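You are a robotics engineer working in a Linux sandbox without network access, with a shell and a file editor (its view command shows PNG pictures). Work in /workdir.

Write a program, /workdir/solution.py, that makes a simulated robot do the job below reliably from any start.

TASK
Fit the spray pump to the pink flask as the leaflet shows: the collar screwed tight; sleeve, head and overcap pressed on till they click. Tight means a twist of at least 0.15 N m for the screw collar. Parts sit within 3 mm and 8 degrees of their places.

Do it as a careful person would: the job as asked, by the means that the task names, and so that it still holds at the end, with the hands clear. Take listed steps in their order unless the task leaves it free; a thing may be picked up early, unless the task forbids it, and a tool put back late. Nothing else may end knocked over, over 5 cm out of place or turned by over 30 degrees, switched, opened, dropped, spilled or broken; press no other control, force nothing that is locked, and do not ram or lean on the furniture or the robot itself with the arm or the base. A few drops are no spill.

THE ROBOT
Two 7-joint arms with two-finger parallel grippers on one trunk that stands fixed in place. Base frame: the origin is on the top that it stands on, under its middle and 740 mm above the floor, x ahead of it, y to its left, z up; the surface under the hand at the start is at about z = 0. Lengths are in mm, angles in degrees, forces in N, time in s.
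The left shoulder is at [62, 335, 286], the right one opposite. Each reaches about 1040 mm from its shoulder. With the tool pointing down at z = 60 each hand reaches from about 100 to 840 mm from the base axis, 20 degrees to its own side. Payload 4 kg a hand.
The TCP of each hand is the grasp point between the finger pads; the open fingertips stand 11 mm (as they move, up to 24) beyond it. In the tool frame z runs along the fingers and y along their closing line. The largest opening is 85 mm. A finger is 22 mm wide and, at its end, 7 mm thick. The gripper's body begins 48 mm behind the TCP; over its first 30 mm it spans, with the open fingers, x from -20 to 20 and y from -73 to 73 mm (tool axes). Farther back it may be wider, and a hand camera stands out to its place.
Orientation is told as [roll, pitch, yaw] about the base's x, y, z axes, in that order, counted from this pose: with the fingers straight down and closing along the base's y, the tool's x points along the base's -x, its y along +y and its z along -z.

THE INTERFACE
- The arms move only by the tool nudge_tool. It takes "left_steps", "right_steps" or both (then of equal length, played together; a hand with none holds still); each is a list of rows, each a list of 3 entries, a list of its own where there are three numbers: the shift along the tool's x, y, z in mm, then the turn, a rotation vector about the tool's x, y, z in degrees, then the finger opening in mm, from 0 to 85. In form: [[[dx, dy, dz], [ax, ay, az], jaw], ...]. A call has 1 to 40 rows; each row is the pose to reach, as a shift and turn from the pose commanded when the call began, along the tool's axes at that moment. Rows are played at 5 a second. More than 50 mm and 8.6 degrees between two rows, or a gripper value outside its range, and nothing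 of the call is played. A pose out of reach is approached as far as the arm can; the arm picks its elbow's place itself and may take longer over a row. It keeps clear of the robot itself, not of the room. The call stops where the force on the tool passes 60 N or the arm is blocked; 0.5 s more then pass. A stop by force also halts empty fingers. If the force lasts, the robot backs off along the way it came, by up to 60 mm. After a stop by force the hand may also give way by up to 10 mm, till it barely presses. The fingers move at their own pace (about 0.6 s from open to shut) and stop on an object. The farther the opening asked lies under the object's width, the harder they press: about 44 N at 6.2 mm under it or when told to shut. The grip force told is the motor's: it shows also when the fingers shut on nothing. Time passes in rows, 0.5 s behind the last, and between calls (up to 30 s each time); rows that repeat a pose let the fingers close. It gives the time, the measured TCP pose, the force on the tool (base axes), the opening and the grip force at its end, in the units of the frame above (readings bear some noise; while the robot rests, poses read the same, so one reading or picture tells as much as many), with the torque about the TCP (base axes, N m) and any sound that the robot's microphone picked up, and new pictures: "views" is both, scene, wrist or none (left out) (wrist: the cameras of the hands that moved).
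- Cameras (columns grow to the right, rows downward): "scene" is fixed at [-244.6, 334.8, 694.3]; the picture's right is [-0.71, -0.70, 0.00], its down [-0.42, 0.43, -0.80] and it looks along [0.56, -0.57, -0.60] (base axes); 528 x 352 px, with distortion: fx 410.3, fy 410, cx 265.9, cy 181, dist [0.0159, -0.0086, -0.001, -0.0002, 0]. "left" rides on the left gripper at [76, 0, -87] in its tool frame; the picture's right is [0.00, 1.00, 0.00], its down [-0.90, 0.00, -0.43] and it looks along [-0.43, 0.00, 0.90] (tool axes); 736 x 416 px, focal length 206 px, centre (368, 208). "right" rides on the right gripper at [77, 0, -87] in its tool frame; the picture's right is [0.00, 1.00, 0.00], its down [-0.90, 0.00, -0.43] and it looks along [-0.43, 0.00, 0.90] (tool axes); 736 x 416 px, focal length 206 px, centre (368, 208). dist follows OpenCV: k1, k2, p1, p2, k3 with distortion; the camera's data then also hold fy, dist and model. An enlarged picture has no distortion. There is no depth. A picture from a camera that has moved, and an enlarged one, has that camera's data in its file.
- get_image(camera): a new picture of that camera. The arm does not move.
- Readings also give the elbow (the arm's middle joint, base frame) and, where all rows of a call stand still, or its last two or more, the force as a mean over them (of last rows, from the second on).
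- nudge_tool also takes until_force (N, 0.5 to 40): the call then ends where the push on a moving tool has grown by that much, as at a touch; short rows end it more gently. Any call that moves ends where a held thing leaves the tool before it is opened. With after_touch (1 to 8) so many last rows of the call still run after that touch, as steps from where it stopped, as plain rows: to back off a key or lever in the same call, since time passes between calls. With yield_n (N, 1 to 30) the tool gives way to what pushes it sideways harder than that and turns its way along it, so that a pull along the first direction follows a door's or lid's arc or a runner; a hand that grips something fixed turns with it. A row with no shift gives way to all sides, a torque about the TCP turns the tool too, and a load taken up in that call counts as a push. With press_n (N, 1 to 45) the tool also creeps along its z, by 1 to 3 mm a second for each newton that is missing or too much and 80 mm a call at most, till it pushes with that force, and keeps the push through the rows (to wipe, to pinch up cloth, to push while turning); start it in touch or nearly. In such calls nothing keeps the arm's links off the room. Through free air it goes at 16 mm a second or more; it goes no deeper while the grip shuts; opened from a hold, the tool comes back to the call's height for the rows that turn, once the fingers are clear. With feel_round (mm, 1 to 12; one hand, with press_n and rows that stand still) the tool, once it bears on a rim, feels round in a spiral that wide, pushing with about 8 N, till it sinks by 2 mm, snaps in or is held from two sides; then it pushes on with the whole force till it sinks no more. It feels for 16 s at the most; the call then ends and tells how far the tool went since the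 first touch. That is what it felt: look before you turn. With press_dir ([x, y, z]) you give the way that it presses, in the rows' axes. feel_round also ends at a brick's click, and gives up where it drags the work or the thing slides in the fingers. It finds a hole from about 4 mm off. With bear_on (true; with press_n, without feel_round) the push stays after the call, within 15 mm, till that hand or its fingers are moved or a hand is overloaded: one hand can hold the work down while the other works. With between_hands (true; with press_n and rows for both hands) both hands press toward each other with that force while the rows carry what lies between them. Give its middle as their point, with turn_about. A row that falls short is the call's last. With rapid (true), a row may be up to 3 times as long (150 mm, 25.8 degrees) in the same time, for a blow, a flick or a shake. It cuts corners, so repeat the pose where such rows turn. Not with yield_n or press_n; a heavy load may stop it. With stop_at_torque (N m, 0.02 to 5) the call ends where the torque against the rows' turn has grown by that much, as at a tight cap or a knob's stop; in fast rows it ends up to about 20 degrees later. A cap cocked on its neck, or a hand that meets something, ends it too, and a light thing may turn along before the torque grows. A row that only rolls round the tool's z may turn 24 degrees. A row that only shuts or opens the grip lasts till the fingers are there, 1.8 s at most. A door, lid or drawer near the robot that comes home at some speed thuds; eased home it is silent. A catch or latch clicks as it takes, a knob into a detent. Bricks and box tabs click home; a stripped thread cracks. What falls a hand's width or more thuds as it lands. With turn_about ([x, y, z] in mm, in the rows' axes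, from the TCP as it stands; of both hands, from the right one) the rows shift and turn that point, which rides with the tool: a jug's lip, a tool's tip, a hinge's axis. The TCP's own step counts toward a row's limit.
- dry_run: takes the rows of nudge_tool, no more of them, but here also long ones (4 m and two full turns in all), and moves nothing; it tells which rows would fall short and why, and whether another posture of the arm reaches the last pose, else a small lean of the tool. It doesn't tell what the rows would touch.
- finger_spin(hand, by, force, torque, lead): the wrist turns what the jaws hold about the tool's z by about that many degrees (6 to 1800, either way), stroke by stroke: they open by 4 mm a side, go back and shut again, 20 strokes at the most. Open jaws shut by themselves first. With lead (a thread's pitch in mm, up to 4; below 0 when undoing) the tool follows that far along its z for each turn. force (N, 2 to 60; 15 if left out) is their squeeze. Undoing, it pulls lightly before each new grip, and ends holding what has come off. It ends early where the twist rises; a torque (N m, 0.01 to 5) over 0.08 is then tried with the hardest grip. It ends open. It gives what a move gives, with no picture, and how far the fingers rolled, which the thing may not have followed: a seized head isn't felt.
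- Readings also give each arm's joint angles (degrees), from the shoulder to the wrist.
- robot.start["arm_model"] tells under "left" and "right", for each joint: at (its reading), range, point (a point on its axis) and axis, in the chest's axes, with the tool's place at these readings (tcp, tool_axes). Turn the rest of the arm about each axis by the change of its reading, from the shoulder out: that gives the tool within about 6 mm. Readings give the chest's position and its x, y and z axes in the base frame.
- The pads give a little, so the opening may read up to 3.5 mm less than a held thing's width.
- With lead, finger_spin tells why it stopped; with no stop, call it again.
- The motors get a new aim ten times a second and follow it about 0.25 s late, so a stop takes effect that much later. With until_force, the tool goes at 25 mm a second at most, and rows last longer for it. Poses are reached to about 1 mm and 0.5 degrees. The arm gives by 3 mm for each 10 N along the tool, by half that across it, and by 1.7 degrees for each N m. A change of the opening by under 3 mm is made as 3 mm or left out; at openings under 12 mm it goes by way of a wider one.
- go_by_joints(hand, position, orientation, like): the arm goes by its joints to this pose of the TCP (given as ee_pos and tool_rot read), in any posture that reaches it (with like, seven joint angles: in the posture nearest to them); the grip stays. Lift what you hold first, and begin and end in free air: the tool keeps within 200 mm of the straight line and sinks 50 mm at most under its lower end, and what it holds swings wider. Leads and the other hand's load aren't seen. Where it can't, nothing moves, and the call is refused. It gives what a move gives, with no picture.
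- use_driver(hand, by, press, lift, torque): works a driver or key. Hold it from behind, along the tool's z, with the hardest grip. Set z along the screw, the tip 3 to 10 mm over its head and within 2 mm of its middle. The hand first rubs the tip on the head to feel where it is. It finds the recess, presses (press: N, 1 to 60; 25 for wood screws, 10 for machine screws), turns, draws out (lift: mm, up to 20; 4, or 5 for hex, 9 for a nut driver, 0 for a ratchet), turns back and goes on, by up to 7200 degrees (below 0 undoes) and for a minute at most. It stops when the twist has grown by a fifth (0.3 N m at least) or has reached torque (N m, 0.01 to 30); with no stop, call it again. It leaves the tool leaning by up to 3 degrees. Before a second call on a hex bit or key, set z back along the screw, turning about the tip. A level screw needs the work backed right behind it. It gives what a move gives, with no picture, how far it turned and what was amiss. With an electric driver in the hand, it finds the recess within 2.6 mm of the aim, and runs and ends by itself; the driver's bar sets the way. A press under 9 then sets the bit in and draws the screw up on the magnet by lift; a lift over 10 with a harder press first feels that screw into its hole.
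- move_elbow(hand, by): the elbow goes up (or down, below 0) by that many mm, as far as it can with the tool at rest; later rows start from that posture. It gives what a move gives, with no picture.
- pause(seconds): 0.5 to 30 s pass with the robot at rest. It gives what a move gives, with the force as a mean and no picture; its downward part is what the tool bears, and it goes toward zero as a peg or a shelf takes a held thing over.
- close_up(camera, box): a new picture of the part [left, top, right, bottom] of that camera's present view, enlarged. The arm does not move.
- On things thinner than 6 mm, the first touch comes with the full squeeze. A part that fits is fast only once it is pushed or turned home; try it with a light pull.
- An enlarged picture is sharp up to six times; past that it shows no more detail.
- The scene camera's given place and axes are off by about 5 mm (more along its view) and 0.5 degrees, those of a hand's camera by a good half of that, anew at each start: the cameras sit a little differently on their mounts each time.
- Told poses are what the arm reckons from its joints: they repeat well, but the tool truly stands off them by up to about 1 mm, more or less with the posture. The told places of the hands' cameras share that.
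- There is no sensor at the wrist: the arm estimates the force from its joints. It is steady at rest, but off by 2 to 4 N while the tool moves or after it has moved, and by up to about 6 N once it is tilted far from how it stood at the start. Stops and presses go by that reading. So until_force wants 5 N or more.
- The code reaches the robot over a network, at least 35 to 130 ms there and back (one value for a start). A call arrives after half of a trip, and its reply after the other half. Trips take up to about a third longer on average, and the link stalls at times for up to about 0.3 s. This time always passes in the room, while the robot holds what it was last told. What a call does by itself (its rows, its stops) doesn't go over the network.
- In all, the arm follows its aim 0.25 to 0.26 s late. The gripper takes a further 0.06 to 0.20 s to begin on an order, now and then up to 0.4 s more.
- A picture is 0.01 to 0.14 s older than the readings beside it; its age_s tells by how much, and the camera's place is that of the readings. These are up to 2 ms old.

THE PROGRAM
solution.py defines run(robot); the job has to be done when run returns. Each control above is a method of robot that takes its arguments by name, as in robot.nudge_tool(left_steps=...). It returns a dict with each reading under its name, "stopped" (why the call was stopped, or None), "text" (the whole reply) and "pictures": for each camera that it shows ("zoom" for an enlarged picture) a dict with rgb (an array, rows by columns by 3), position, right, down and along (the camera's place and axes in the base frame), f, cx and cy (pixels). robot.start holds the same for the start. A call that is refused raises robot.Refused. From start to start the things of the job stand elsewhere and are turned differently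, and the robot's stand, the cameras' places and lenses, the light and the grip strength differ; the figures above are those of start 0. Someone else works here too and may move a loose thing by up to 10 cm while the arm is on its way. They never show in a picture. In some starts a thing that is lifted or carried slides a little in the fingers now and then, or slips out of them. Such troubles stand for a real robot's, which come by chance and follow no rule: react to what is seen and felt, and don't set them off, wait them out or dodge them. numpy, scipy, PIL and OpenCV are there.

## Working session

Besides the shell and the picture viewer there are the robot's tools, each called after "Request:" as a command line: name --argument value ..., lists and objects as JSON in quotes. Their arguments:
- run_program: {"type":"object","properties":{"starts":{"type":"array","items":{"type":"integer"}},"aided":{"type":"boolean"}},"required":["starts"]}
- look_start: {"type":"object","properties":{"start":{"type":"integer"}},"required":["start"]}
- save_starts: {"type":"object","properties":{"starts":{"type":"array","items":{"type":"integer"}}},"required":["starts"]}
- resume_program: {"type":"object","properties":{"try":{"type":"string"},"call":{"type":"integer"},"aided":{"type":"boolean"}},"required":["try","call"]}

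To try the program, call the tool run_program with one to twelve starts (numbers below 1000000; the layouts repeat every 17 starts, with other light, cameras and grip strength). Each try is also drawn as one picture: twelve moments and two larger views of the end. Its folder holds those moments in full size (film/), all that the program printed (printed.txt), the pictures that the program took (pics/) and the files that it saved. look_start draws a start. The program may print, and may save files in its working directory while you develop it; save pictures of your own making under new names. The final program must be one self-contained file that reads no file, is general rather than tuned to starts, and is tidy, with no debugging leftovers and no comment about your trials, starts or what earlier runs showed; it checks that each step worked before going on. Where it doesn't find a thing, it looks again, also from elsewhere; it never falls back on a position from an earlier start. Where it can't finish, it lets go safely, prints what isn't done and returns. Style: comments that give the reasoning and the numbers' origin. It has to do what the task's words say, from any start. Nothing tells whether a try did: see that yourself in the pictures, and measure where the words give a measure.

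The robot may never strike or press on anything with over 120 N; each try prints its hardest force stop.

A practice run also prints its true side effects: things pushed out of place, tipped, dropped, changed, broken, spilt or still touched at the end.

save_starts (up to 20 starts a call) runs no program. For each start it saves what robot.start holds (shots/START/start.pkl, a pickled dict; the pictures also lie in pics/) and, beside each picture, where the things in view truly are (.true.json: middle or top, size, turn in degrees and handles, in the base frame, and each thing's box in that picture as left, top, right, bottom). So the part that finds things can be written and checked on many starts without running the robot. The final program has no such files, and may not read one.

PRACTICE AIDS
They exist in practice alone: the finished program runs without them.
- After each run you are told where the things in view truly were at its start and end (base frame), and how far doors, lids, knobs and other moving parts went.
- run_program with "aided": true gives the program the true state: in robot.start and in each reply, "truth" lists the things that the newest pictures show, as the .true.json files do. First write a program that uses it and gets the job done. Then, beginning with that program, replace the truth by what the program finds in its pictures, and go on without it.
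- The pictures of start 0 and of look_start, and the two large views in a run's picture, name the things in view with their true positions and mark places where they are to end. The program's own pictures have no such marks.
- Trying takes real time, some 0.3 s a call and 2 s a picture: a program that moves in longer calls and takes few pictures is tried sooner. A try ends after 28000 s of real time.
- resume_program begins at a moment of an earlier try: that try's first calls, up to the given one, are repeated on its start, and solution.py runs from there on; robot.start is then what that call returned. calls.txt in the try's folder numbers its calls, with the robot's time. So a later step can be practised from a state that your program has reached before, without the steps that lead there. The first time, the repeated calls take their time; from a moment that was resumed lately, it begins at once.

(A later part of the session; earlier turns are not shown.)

Request:
run_program --starts '[124,125,126,127,128,129,130,131,132,133,134,135]'

```text
start 124: the program ran to its end; ended at 1151 s after 727 calls; force stops 0; side effects: none; picture: runs/053_start124/film.png
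truly, at the start (base frame, mm): neck seal middle [228.0, -76.0, 5.0], turned -111.0 degrees; pump body middle [205.0, 169.0, 54.0], turned -117.0 degrees; pump piston middle [141.0, 46.0, 30.0], turned -117.0 degrees; screw collar middle [388.0, -306.0, 17.0], turned -46.0 degrees; collar sleeve middle [218.0, -354.0, 11.0], turned 125.0 degrees; spray head middle [262.0, -399.0, 7.0], turned -40.0 degrees; spray overcap middle [235.0, -163.0, 21.0], turned -77.0 degrees; leaflet middle [547.0, -122.0, 133.0], turned -87.0 degrees; closure holder middle [342.0, -289.0, 9.0], turned -89.0 degrees; square spray flask middle [300.0, -50.0, 58.0], turned -90.0 degrees
truly, at the end (base frame, mm): neck seal middle [300.0, -50.0, 105.0], turned -138.0 degrees; screw collar middle [300.0, -50.0, 107.0], turned 174.0 degrees; collar sleeve middle [300.0, -50.0, 106.0], turned -176.0 degrees; spray head middle [301.0, -50.0, 132.0], turned -90.0 degrees; spray overcap middle [300.0, -50.0, 124.0], turned -64.0 degrees; leaflet middle [547.0, -122.0, 133.0], turned -87.0 degrees; closure holder middle [342.0, -289.0, 9.0], turned -89.0 degrees
Trying again, as the fingers did not close on the head.

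start 125: the program ran to its end; ended at 1348 s after 866 calls; force stops 0; side effects: none; picture: runs/053_start125/film.png
truly, at the start (base frame, mm): neck seal middle [217.0, -10.0, 5.0], turned -89.0 degrees; pump body middle [116.0, 53.0, 54.0], turned -77.0 degrees; pump spring middle [194.0, 120.0, 9.0], turned -30.0 degrees; pump piston middle [146.0, -82.0, 30.0], turned -77.0 degrees; screw collar middle [188.0, -206.0, 13.0], turned 122.0 degrees; collar sleeve middle [163.0, -273.0, 11.0], turned 159.0 degrees; spray head middle [328.0, 13.0, 7.0], turned 14.0 degrees; spray overcap middle [323.0, -350.0, 21.0], turned -151.0 degrees; leaflet middle [490.0, -6.0, 133.0], turned -85.0 degrees; closure holder middle [240.0, -320.0, 9.0], turned -90.0 degrees; square spray flask middle [250.0, -100.0, 58.0], turned -90.0 degrees; pump holder middle [131.0, -14.0, 41.0], turned -77.0 degrees
truly, at the end (base frame, mm): neck seal middle [250.0, -100.0, 105.0], turned -122.0 degrees; pump piston middle [250.0, -101.0, 118.0], turned -159.0 degrees; screw collar middle [250.0, -100.0, 107.0], turned -97.0 degrees; collar sleeve middle [250.0, -100.0, 106.0], turned -179.0 degrees; spray head middle [250.0, -101.0, 131.0], turned -88.0 degrees; spray overcap middle [250.0, -100.0, 124.0], turned -97.0 degrees
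Trying again, as the collar has been moved.

start 126: the program ran to its end; ended at 1048 s after 700 calls; force stops 0; side effects: none; picture: runs/053_start126/film.png
truly, at the start (base frame, mm): neck seal middle [577.0, 37.0, 5.0], turned 99.0 degrees; pump body middle [875.0, -22.0, 54.0], turned -174.0 degrees; pump spring middle [692.0, -55.0, 9.0], turned -24.0 degrees; pump piston middle [738.0, -37.0, 30.0], turned -174.0 degrees; screw collar middle [715.0, 51.0, 13.0], turned -129.0 degrees; collar sleeve middle [524.0, -108.0, 11.0], turned -102.0 degrees; spray head middle [526.0, -12.0, 7.0], turned -124.0 degrees; spray overcap middle [291.0, -110.0, 21.0], turned -158.0 degrees; leaflet middle [587.0, -255.0, 133.0], turned 176.0 degrees; square spray flask middle [600.0, -50.0, 58.0], turned 180.0 degrees; closure holder middle [380.0, -40.0, 9.0], turned -180.0 degrees
truly, at the end (base frame, mm): neck seal middle [601.0, -50.0, 105.0], turned 88.0 degrees; collar sleeve middle [600.0, -50.0, 106.0], turned -84.0 degrees; spray head middle [601.0, -50.0, 132.0], turned -179.0 degrees; spray overcap middle [600.0, -50.0, 124.0], turned -129.0 degrees; leaflet middle [587.0, -255.0, 133.0], turned 176.0 degrees

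start 127: the program ran to its end; ended at 1169 s after 746 calls; force stops 0; side effects: none; picture: runs/053_start127/film.png
truly, at the start (base frame, mm): neck seal middle [350.0, 291.0, 5.0], turned -102.0 degrees; pump body middle [271.0, 376.0, 54.0], turned -84.0 degrees; pump piston middle [285.0, 238.0, 30.0], turned -84.0 degrees; screw collar middle [221.0, -308.0, 13.0], turned -126.0 degrees; collar sleeve middle [368.0, 14.0, 11.0], turned 71.0 degrees; spray head middle [246.0, -196.0, 7.0], turned -146.0 degrees; spray overcap middle [218.0, -71.0, 21.0], turned -63.0 degrees; leaflet middle [591.0, 29.0, 133.0], turned -96.0 degrees; closure holder middle [290.0, -170.0, 9.0], turned -90.0 degrees; square spray flask middle [300.0, 50.0, 58.0], turned -90.0 degrees; pump holder middle [278.0, 308.0, 41.0], turned -84.0 degrees
truly, at the end (base frame, mm): neck seal middle [300.0, 49.0, 105.0], turned -146.0 degrees; pump body middle [300.0, 49.0, 66.0], turned -153.0 degrees; screw collar middle [300.0, 50.0, 107.0], turned 96.0 degrees; collar sleeve middle [300.0, 50.0, 106.0], turned 67.0 degrees; spray head middle [301.0, 50.0, 132.0], turned -87.0 degrees; spray overcap middle [300.0, 50.0, 124.0], turned -47.0 degrees; pump holder middle [278.0, 307.0, 41.0], turned -84.0 degrees
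Trying again, as the sleeve has been moved.

start 128: the program ran to its end; ended at 1149 s after 742 calls; force stops 0; side effects: none; picture: runs/053_start128/film.png
truly, at the start (base frame, mm): neck seal middle [394.0, 169.0, 5.0], turned 45.0 degrees; pump body middle [261.0, 244.0, 54.0], turned -92.0 degrees; pump piston middle [256.0, 106.0, 30.0], turned -92.0 degrees; screw collar middle [413.0, -335.0, 13.0], turned 45.0 degrees; collar sleeve middle [255.0, 10.0, 11.0], turned 48.0 degrees; spray head middle [312.0, 45.0, 7.0], turned -94.0 degrees; spray overcap middle [357.0, -141.0, 21.0], turned -50.0 degrees; square spray flask middle [350.0, -50.0, 58.0], turned -90.0 degrees; leaflet middle [562.0, -12.0, 133.0], turned -83.0 degrees; pump holder middle [258.0, 176.0, 41.0], turned -92.0 degrees; closure holder middle [314.0, -246.0, 9.0], turned -88.0 degrees
truly, at the end (base frame, mm): neck seal middle [350.0, -50.0, 105.0], turned 20.0 degrees; pump body middle [350.0, -50.0, 66.0], turned -126.0 degrees; screw collar middle [350.0, -50.0, 107.0], turned -105.0 degrees; collar sleeve middle [350.0, -50.0, 106.0], turned 24.0 degrees; spray head middle [351.0, -49.0, 132.0], turned -90.0 degrees; spray overcap middle [350.0, -50.0, 124.0], turned -61.0 degrees; closure holder middle [314.0, -246.0, 9.0], turned -88.0 degrees; pump holder middle [258.0, 175.0, 41.0], turned -92.0 degrees

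start 129: the program ran to its end; ended at 1082 s after 703 calls; force stops 0; side effects: none; picture: runs/053_start129/film.png
truly, at the start (base frame, mm): neck seal middle [320.0, 74.0, 5.0], turned 131.0 degrees; pump body middle [317.0, 301.0, 54.0], turned -90.0 degrees; pump piston middle [318.0, 162.0, 30.0], turned -90.0 degrees; screw collar middle [322.0, -66.0, 13.0], turned -99.0 degrees; collar sleeve middle [418.0, 17.0, 11.0], turned -93.0 degrees; spray head middle [325.0, -259.0, 7.0], turned -173.0 degrees; spray overcap middle [345.0, -388.0, 21.0], turned -139.0 degrees; leaflet middle [623.0, -72.0, 133.0], turned -87.0 degrees; square spray flask middle [350.0, 0.0, 58.0], turned -90.0 degrees; closure holder middle [363.0, -217.0, 9.0], turned -93.0 degrees; pump holder middle [317.0, 232.0, 41.0], turned -90.0 degrees
truly, at the end (base frame, mm): screw collar middle [350.0, 0.0, 107.0], turned 133.0 degrees; collar sleeve middle [350.0, 0.0, 106.0], turned -113.0 degrees; spray head middle [350.0, 0.0, 131.0], turned -89.0 degrees; spray overcap middle [350.0, 0.0, 124.0], turned -77.0 degrees; pump holder middle [317.0, 232.0, 41.0], turned -90.0 degrees; closure holder middle [363.0, -217.0, 9.0], turned -93.0 degrees; leaflet middle [623.0, -72.0, 133.0], turned -87.0 degrees

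start 130: the program ran to its end; ended at 1201 s after 741 calls; force stops 0; side effects: none; picture: runs/053_start130/film.png
truly, at the start (base frame, mm): neck seal middle [337.0, 322.0, 5.0], turned 33.0 degrees; pump body middle [218.0, 333.0, 54.0], turned -111.0 degrees; pump spring middle [387.0, 58.0, 9.0], turned 91.0 degrees; pump piston middle [169.0, 204.0, 30.0], turned -111.0 degrees; screw collar middle [233.0, 81.0, 13.0], turned 3.0 degrees; spray head middle [327.0, -9.0, 6.0], turned -90.0 degrees; spray overcap middle [381.0, -181.0, 21.0], turned 74.0 degrees; leaflet middle [559.0, 26.0, 133.0], turned -98.0 degrees; square spray flask middle [300.0, 50.0, 58.0], turned -90.0 degrees; pump holder middle [194.0, 269.0, 41.0], turned -111.0 degrees; closure holder middle [250.0, -195.0, 9.0], turned -115.0 degrees
truly, at the end (base frame, mm): neck seal middle [301.0, 50.0, 105.0], turned -16.0 degrees; pump spring middle [301.0, 50.0, 95.0], turned 95.0 degrees; screw collar middle [300.0, 50.0, 107.0], turned -144.0 degrees; collar sleeve middle [300.0, 50.0, 106.0], turned -107.0 degrees; spray overcap middle [300.0, 50.0, 124.0], turned 108.0 degrees

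start 131: the program ran to its end; ended at 1035 s after 683 calls; force stops 0; side effects: none; picture: runs/053_start131/film.png
truly, at the start (base frame, mm): neck seal middle [423.0, 7.0, 5.0], turned -148.0 degrees; pump body middle [394.0, 350.0, 54.0], turned -127.0 degrees; pump spring middle [251.0, -23.0, 9.0], turned -84.0 degrees; pump piston middle [310.0, 240.0, 30.0], turned -127.0 degrees; screw collar middle [337.0, -254.0, 14.0], turned 105.0 degrees; collar sleeve middle [416.0, 56.0, 11.0], turned -68.0 degrees; spray head middle [252.0, -264.0, 7.0], turned 161.0 degrees; spray overcap middle [356.0, -54.0, 18.0], turned -6.0 degrees; leaflet middle [615.0, 19.0, 133.0], turned -83.0 degrees; square spray flask middle [350.0, 50.0, 58.0], turned -90.0 degrees; closure holder middle [367.0, -184.0, 9.0], turned -71.0 degrees; pump holder middle [352.0, 296.0, 41.0], turned -127.0 degrees
truly, at the end (base frame, mm): neck seal middle [350.0, 50.0, 105.0], turned -140.0 degrees; pump body middle [351.0, 50.0, 66.0], turned -178.0 degrees; pump spring middle [351.0, 50.0, 95.0], turned -49.0 degrees; pump piston middle [350.0, 50.0, 118.0], turned -71.0 degrees; screw collar middle [350.0, 50.0, 107.0], turned -119.0 degrees; collar sleeve middle [350.0, 50.0, 106.0], turned -71.0 degrees; spray head middle [350.0, 50.0, 132.0], turned -90.0 degrees; spray overcap middle [350.0, 50.0, 124.0], turned 99.0 degrees; pump holder middle [352.0, 296.0, 41.0], turned -127.0 degrees; closure holder middle [367.0, -184.0, 9.0], turned -71.0 degrees

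start 132: the program ran to its end; ended at 1161 s after 735 calls; force stops 0; side effects: none; picture: runs/053_start132/film.png
truly, at the start (base frame, mm): neck seal middle [375.0, 268.0, 5.0], turned 45.0 degrees; pump body middle [233.0, 327.0, 54.0], turned -91.0 degrees; pump spring middle [192.0, 95.0, 9.0], turned 156.0 degrees; pump piston middle [230.0, 189.0, 30.0], turned -91.0 degrees; screw collar middle [193.0, -175.0, 13.0], turned 24.0 degrees; collar sleeve middle [353.0, 61.0, 11.0], turned -102.0 degrees; spray head middle [362.0, 133.0, 7.0], turned -85.0 degrees; spray overcap middle [315.0, -336.0, 21.0], turned 155.0 degrees; leaflet middle [514.0, -77.0, 133.0], turned -96.0 degrees; square spray flask middle [300.0, 50.0, 58.0], turned -90.0 degrees; closure holder middle [290.0, -170.0, 9.0], turned -90.0 degrees; pump holder middle [232.0, 259.0, 41.0], turned -91.0 degrees
truly, at the end (base frame, mm): neck seal middle [300.0, 50.0, 105.0], turned 3.0 degrees; pump piston middle [300.0, 51.0, 118.0], turned -119.0 degrees; collar sleeve middle [300.0, 51.0, 106.0], turned 127.0 degrees; spray head middle [300.0, 51.0, 132.0], turned -90.0 degrees; spray overcap middle [300.0, 51.0, 124.0], turned -146.0 degrees; leaflet middle [514.0, -77.0, 133.0], turned -96.0 degrees; pump holder middle [232.0, 258.0, 41.0], turned -91.0 degrees

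start 133: the program ran to its end; ended at 1219 s after 807 calls; force stops 0; side effects: none; picture: runs/053_start133/film.png
truly, at the start (base frame, mm): neck seal middle [410.0, 323.0, 5.0], turned -106.0 degrees; pump body middle [308.0, 314.0, 54.0], turned -76.0 degrees; pump piston middle [341.0, 180.0, 30.0], turned -76.0 degrees; screw collar middle [288.0, 111.0, 13.0], turned 103.0 degrees; collar sleeve middle [278.0, -239.0, 11.0], turned 123.0 degrees; spray head middle [429.0, 13.0, 7.0], turned -92.0 degrees; spray overcap middle [340.0, -116.0, 19.0], turned 104.0 degrees; square spray flask middle [350.0, 50.0, 58.0], turned -90.0 degrees; leaflet middle [556.0, 148.0, 133.0], turned -88.0 degrees; pump holder middle [324.0, 247.0, 41.0], turned -76.0 degrees; closure holder middle [436.0, -188.0, 9.0], turned -71.0 degrees
truly, at the end (base frame, mm): neck seal middle [351.0, 50.0, 105.0], turned -119.0 degrees; pump body middle [351.0, 51.0, 66.0], turned -121.0 degrees; pump piston middle [350.0, 51.0, 118.0], turned -93.0 degrees; screw collar middle [350.0, 50.0, 107.0], turned -130.0 degrees; collar sleeve middle [350.0, 50.0, 106.0], turned 149.0 degrees; spray head middle [350.0, 51.0, 131.0], turned -93.0 degrees; spray overcap middle [350.0, 50.0, 124.0], turned -136.0 degrees; leaflet middle [556.0, 148.0, 133.0], turned -88.0 degrees; pump holder middle [324.0, 248.0, 41.0], turned -76.0 degrees; closure holder middle [436.0, -188.0, 9.0], turned -71.0 degrees

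start 134: the program ran to its end; ended at 983 s after 662 calls; force stops 0; side effects: none; picture: runs/053_start134/film.png
truly, at the start (base frame, mm): neck seal middle [432.0, 383.0, 5.0], turned 70.0 degrees; pump body middle [296.0, 365.0, 54.0], turned -70.0 degrees; pump piston middle [343.0, 235.0, 30.0], turned -70.0 degrees; screw collar middle [440.0, 154.0, 13.0], turned 18.0 degrees; collar sleeve middle [425.0, -33.0, 11.0], turned -165.0 degrees; spray head middle [354.0, -264.0, 7.0], turned 128.0 degrees; spray overcap middle [267.0, -255.0, 21.0], turned 144.0 degrees; leaflet middle [591.0, 79.0, 133.0], turned -93.0 degrees; closure holder middle [340.0, -120.0, 9.0], turned -90.0 degrees; square spray flask middle [350.0, 100.0, 58.0], turned -90.0 degrees; pump holder middle [319.0, 300.0, 41.0], turned -70.0 degrees
truly, at the end (base frame, mm): neck seal middle [350.0, 100.0, 105.0], turned 24.0 degrees; pump body middle [350.0, 100.0, 66.0], turned -104.0 degrees; screw collar middle [350.0, 100.0, 107.0], turned 174.0 degrees; collar sleeve middle [350.0, 100.0, 106.0], turned -163.0 degrees; spray head middle [350.0, 100.0, 132.0], turned -91.0 degrees; spray overcap middle [350.0, 100.0, 124.0], turned -174.0 degrees; pump holder middle [320.0, 299.0, 41.0], turned -70.0 degrees; leaflet middle [591.0, 79.0, 133.0], turned -93.0 degrees; square spray flask middle [350.0, 100.0, 58.0], turned -89.0 degrees

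start 135: the program ran to its end; ended at 1094 s after 737 calls; force stops 0; side effects: none; picture: runs/053_start135/film.png
truly, at the start (base frame, mm): neck seal middle [215.0, 176.0, 5.0], turned -170.0 degrees; pump body middle [350.0, 322.0, 54.0], turned -104.0 degrees; pump spring middle [239.0, 371.0, 9.0], turned -75.0 degrees; pump piston middle [316.0, 188.0, 30.0], turned -104.0 degrees; screw collar middle [373.0, 19.0, 13.0], turned 64.0 degrees; collar sleeve middle [321.0, -115.0, 17.0], turned -20.0 degrees; spray head middle [202.0, -190.0, 7.0], turned -157.0 degrees; spray overcap middle [240.0, -32.0, 21.0], turned -135.0 degrees; square spray flask middle [300.0, 50.0, 58.0], turned -90.0 degrees; leaflet middle [577.0, 11.0, 133.0], turned -84.0 degrees; closure holder middle [330.0, -204.0, 9.0], turned -113.0 degrees; pump holder middle [333.0, 255.0, 41.0], turned -104.0 degrees
truly, at the end (base frame, mm): pump body middle [300.0, 50.0, 66.0], turned -166.0 degrees; pump spring middle [301.0, 50.0, 95.0], turned -111.0 degrees; pump piston middle [300.0, 50.0, 118.0], turned -86.0 degrees; screw collar middle [300.0, 50.0, 107.0], turned -135.0 degrees; collar sleeve middle [300.0, 50.0, 106.0], turned -81.0 degrees; spray overcap middle [300.0, 50.0, 124.0], turned -119.0 degrees; pump holder middle [333.0, 256.0, 41.0], turned -104.0 degrees; closure holder middle [330.0, -204.0, 9.0], turned -113.0 degrees
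```

```bash
cd /workdir; cmp solution.py runs/053_start135/solution.py && cmp solution.py dev/solution_053.py && echo same; grep -n -E "^import|^from" solution.py; grep -n -i -E "trial|earlier run|start [0-9]|debug|TODO" solution.py; for r in runs/053_start*; do echo "$r: $(cat $r/printed.txt)"; done; python3 - <<'EOF'
import glob, cv2, numpy as np
ims=[]
for d in sorted(glob.glob('runs/053_start*')):
    f=sorted(glob.glob(d+'/film/*.png'))[-1]; im=cv2.resize(cv2.imread(f),(450,300),interpolation=cv2.INTER_AREA)
    cv2.putText(im,d[-3:],(4,18),0,.6,(0,255,255),2); ims.append(im)
cv2.imwrite('pics/m.png',np.vstack([np.hstack(ims[i:i+4]) for i in (0,4,8)]))
EOF
```

```text
same
3:import copy
4:import heapq
5:import itertools
6:from collections import namedtuple
7:from contextlib import suppress
9:import cv2
10:import numpy as np
11:from scipy.ndimage import map_coordinates
12:from scipy.optimize import least_squares, minimize
13:from scipy.spatial.transform import Rotation
runs/053_start124: Trying again, as the fingers did not close on the head.
runs/053_start125: Trying again, as the collar has been moved.
runs/053_start126: 
runs/053_start127: Trying again, as the sleeve has been moved.
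runs/053_start128: 
runs/053_start129: 
runs/053_start130: 
runs/053_start131: 
runs/053_start132: 
runs/053_start133: 
runs/053_start134: 
runs/053_start135: 
```

View /workdir/pics/m.png

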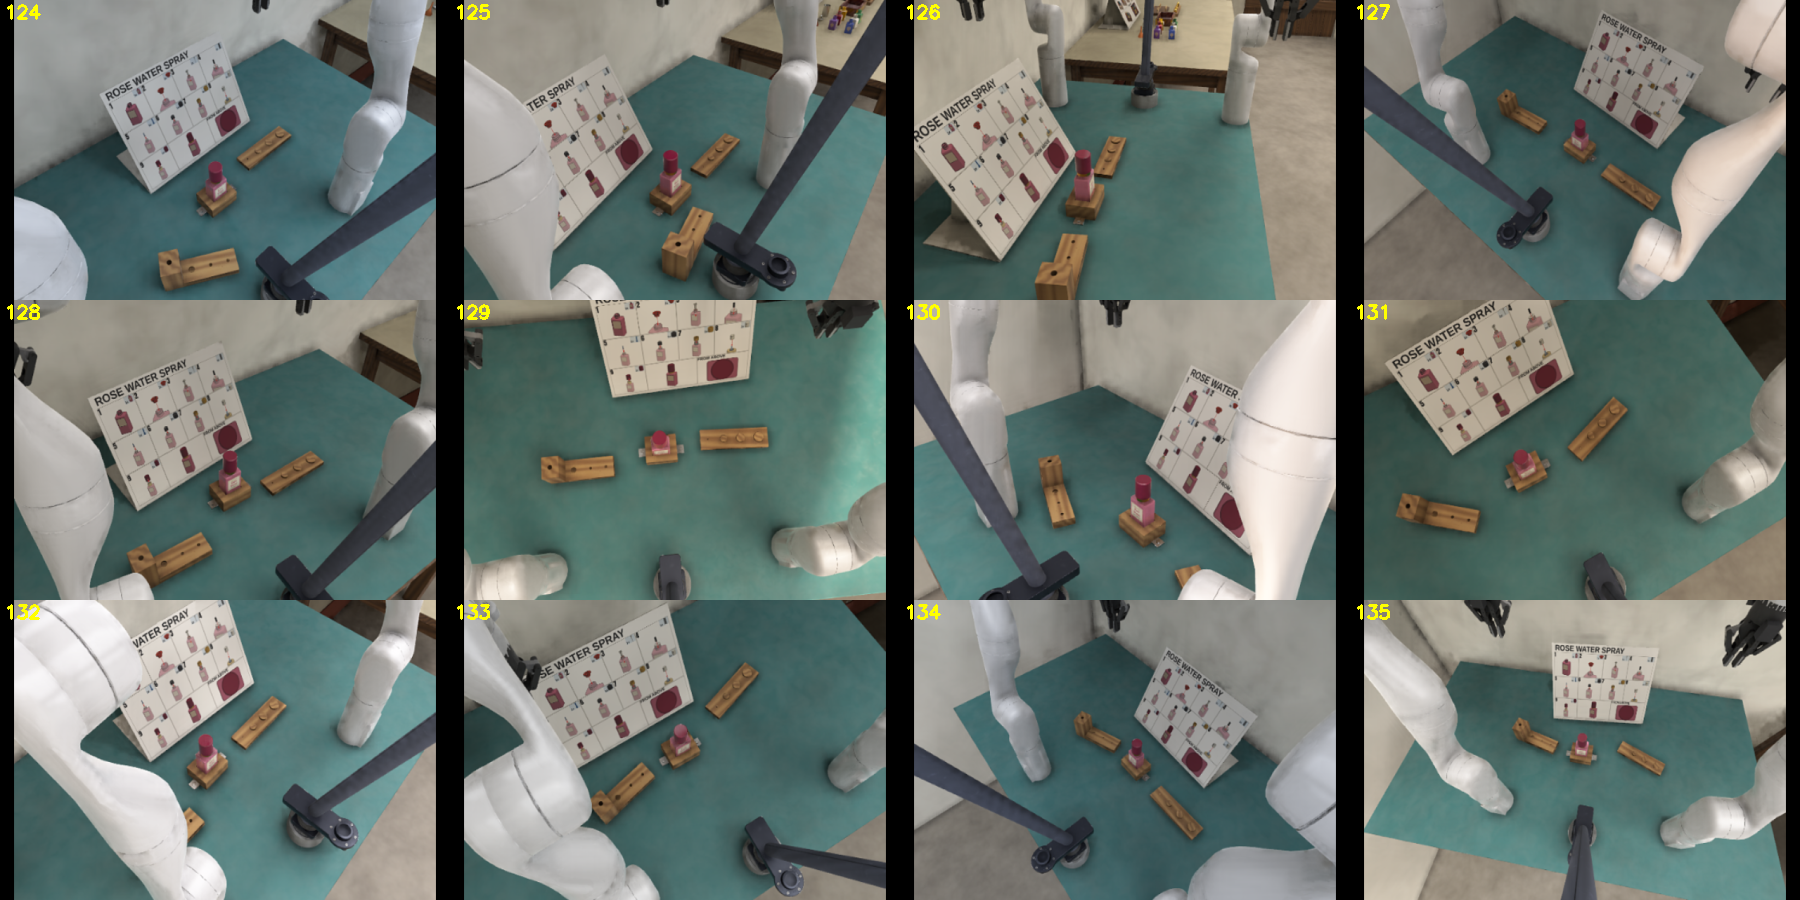

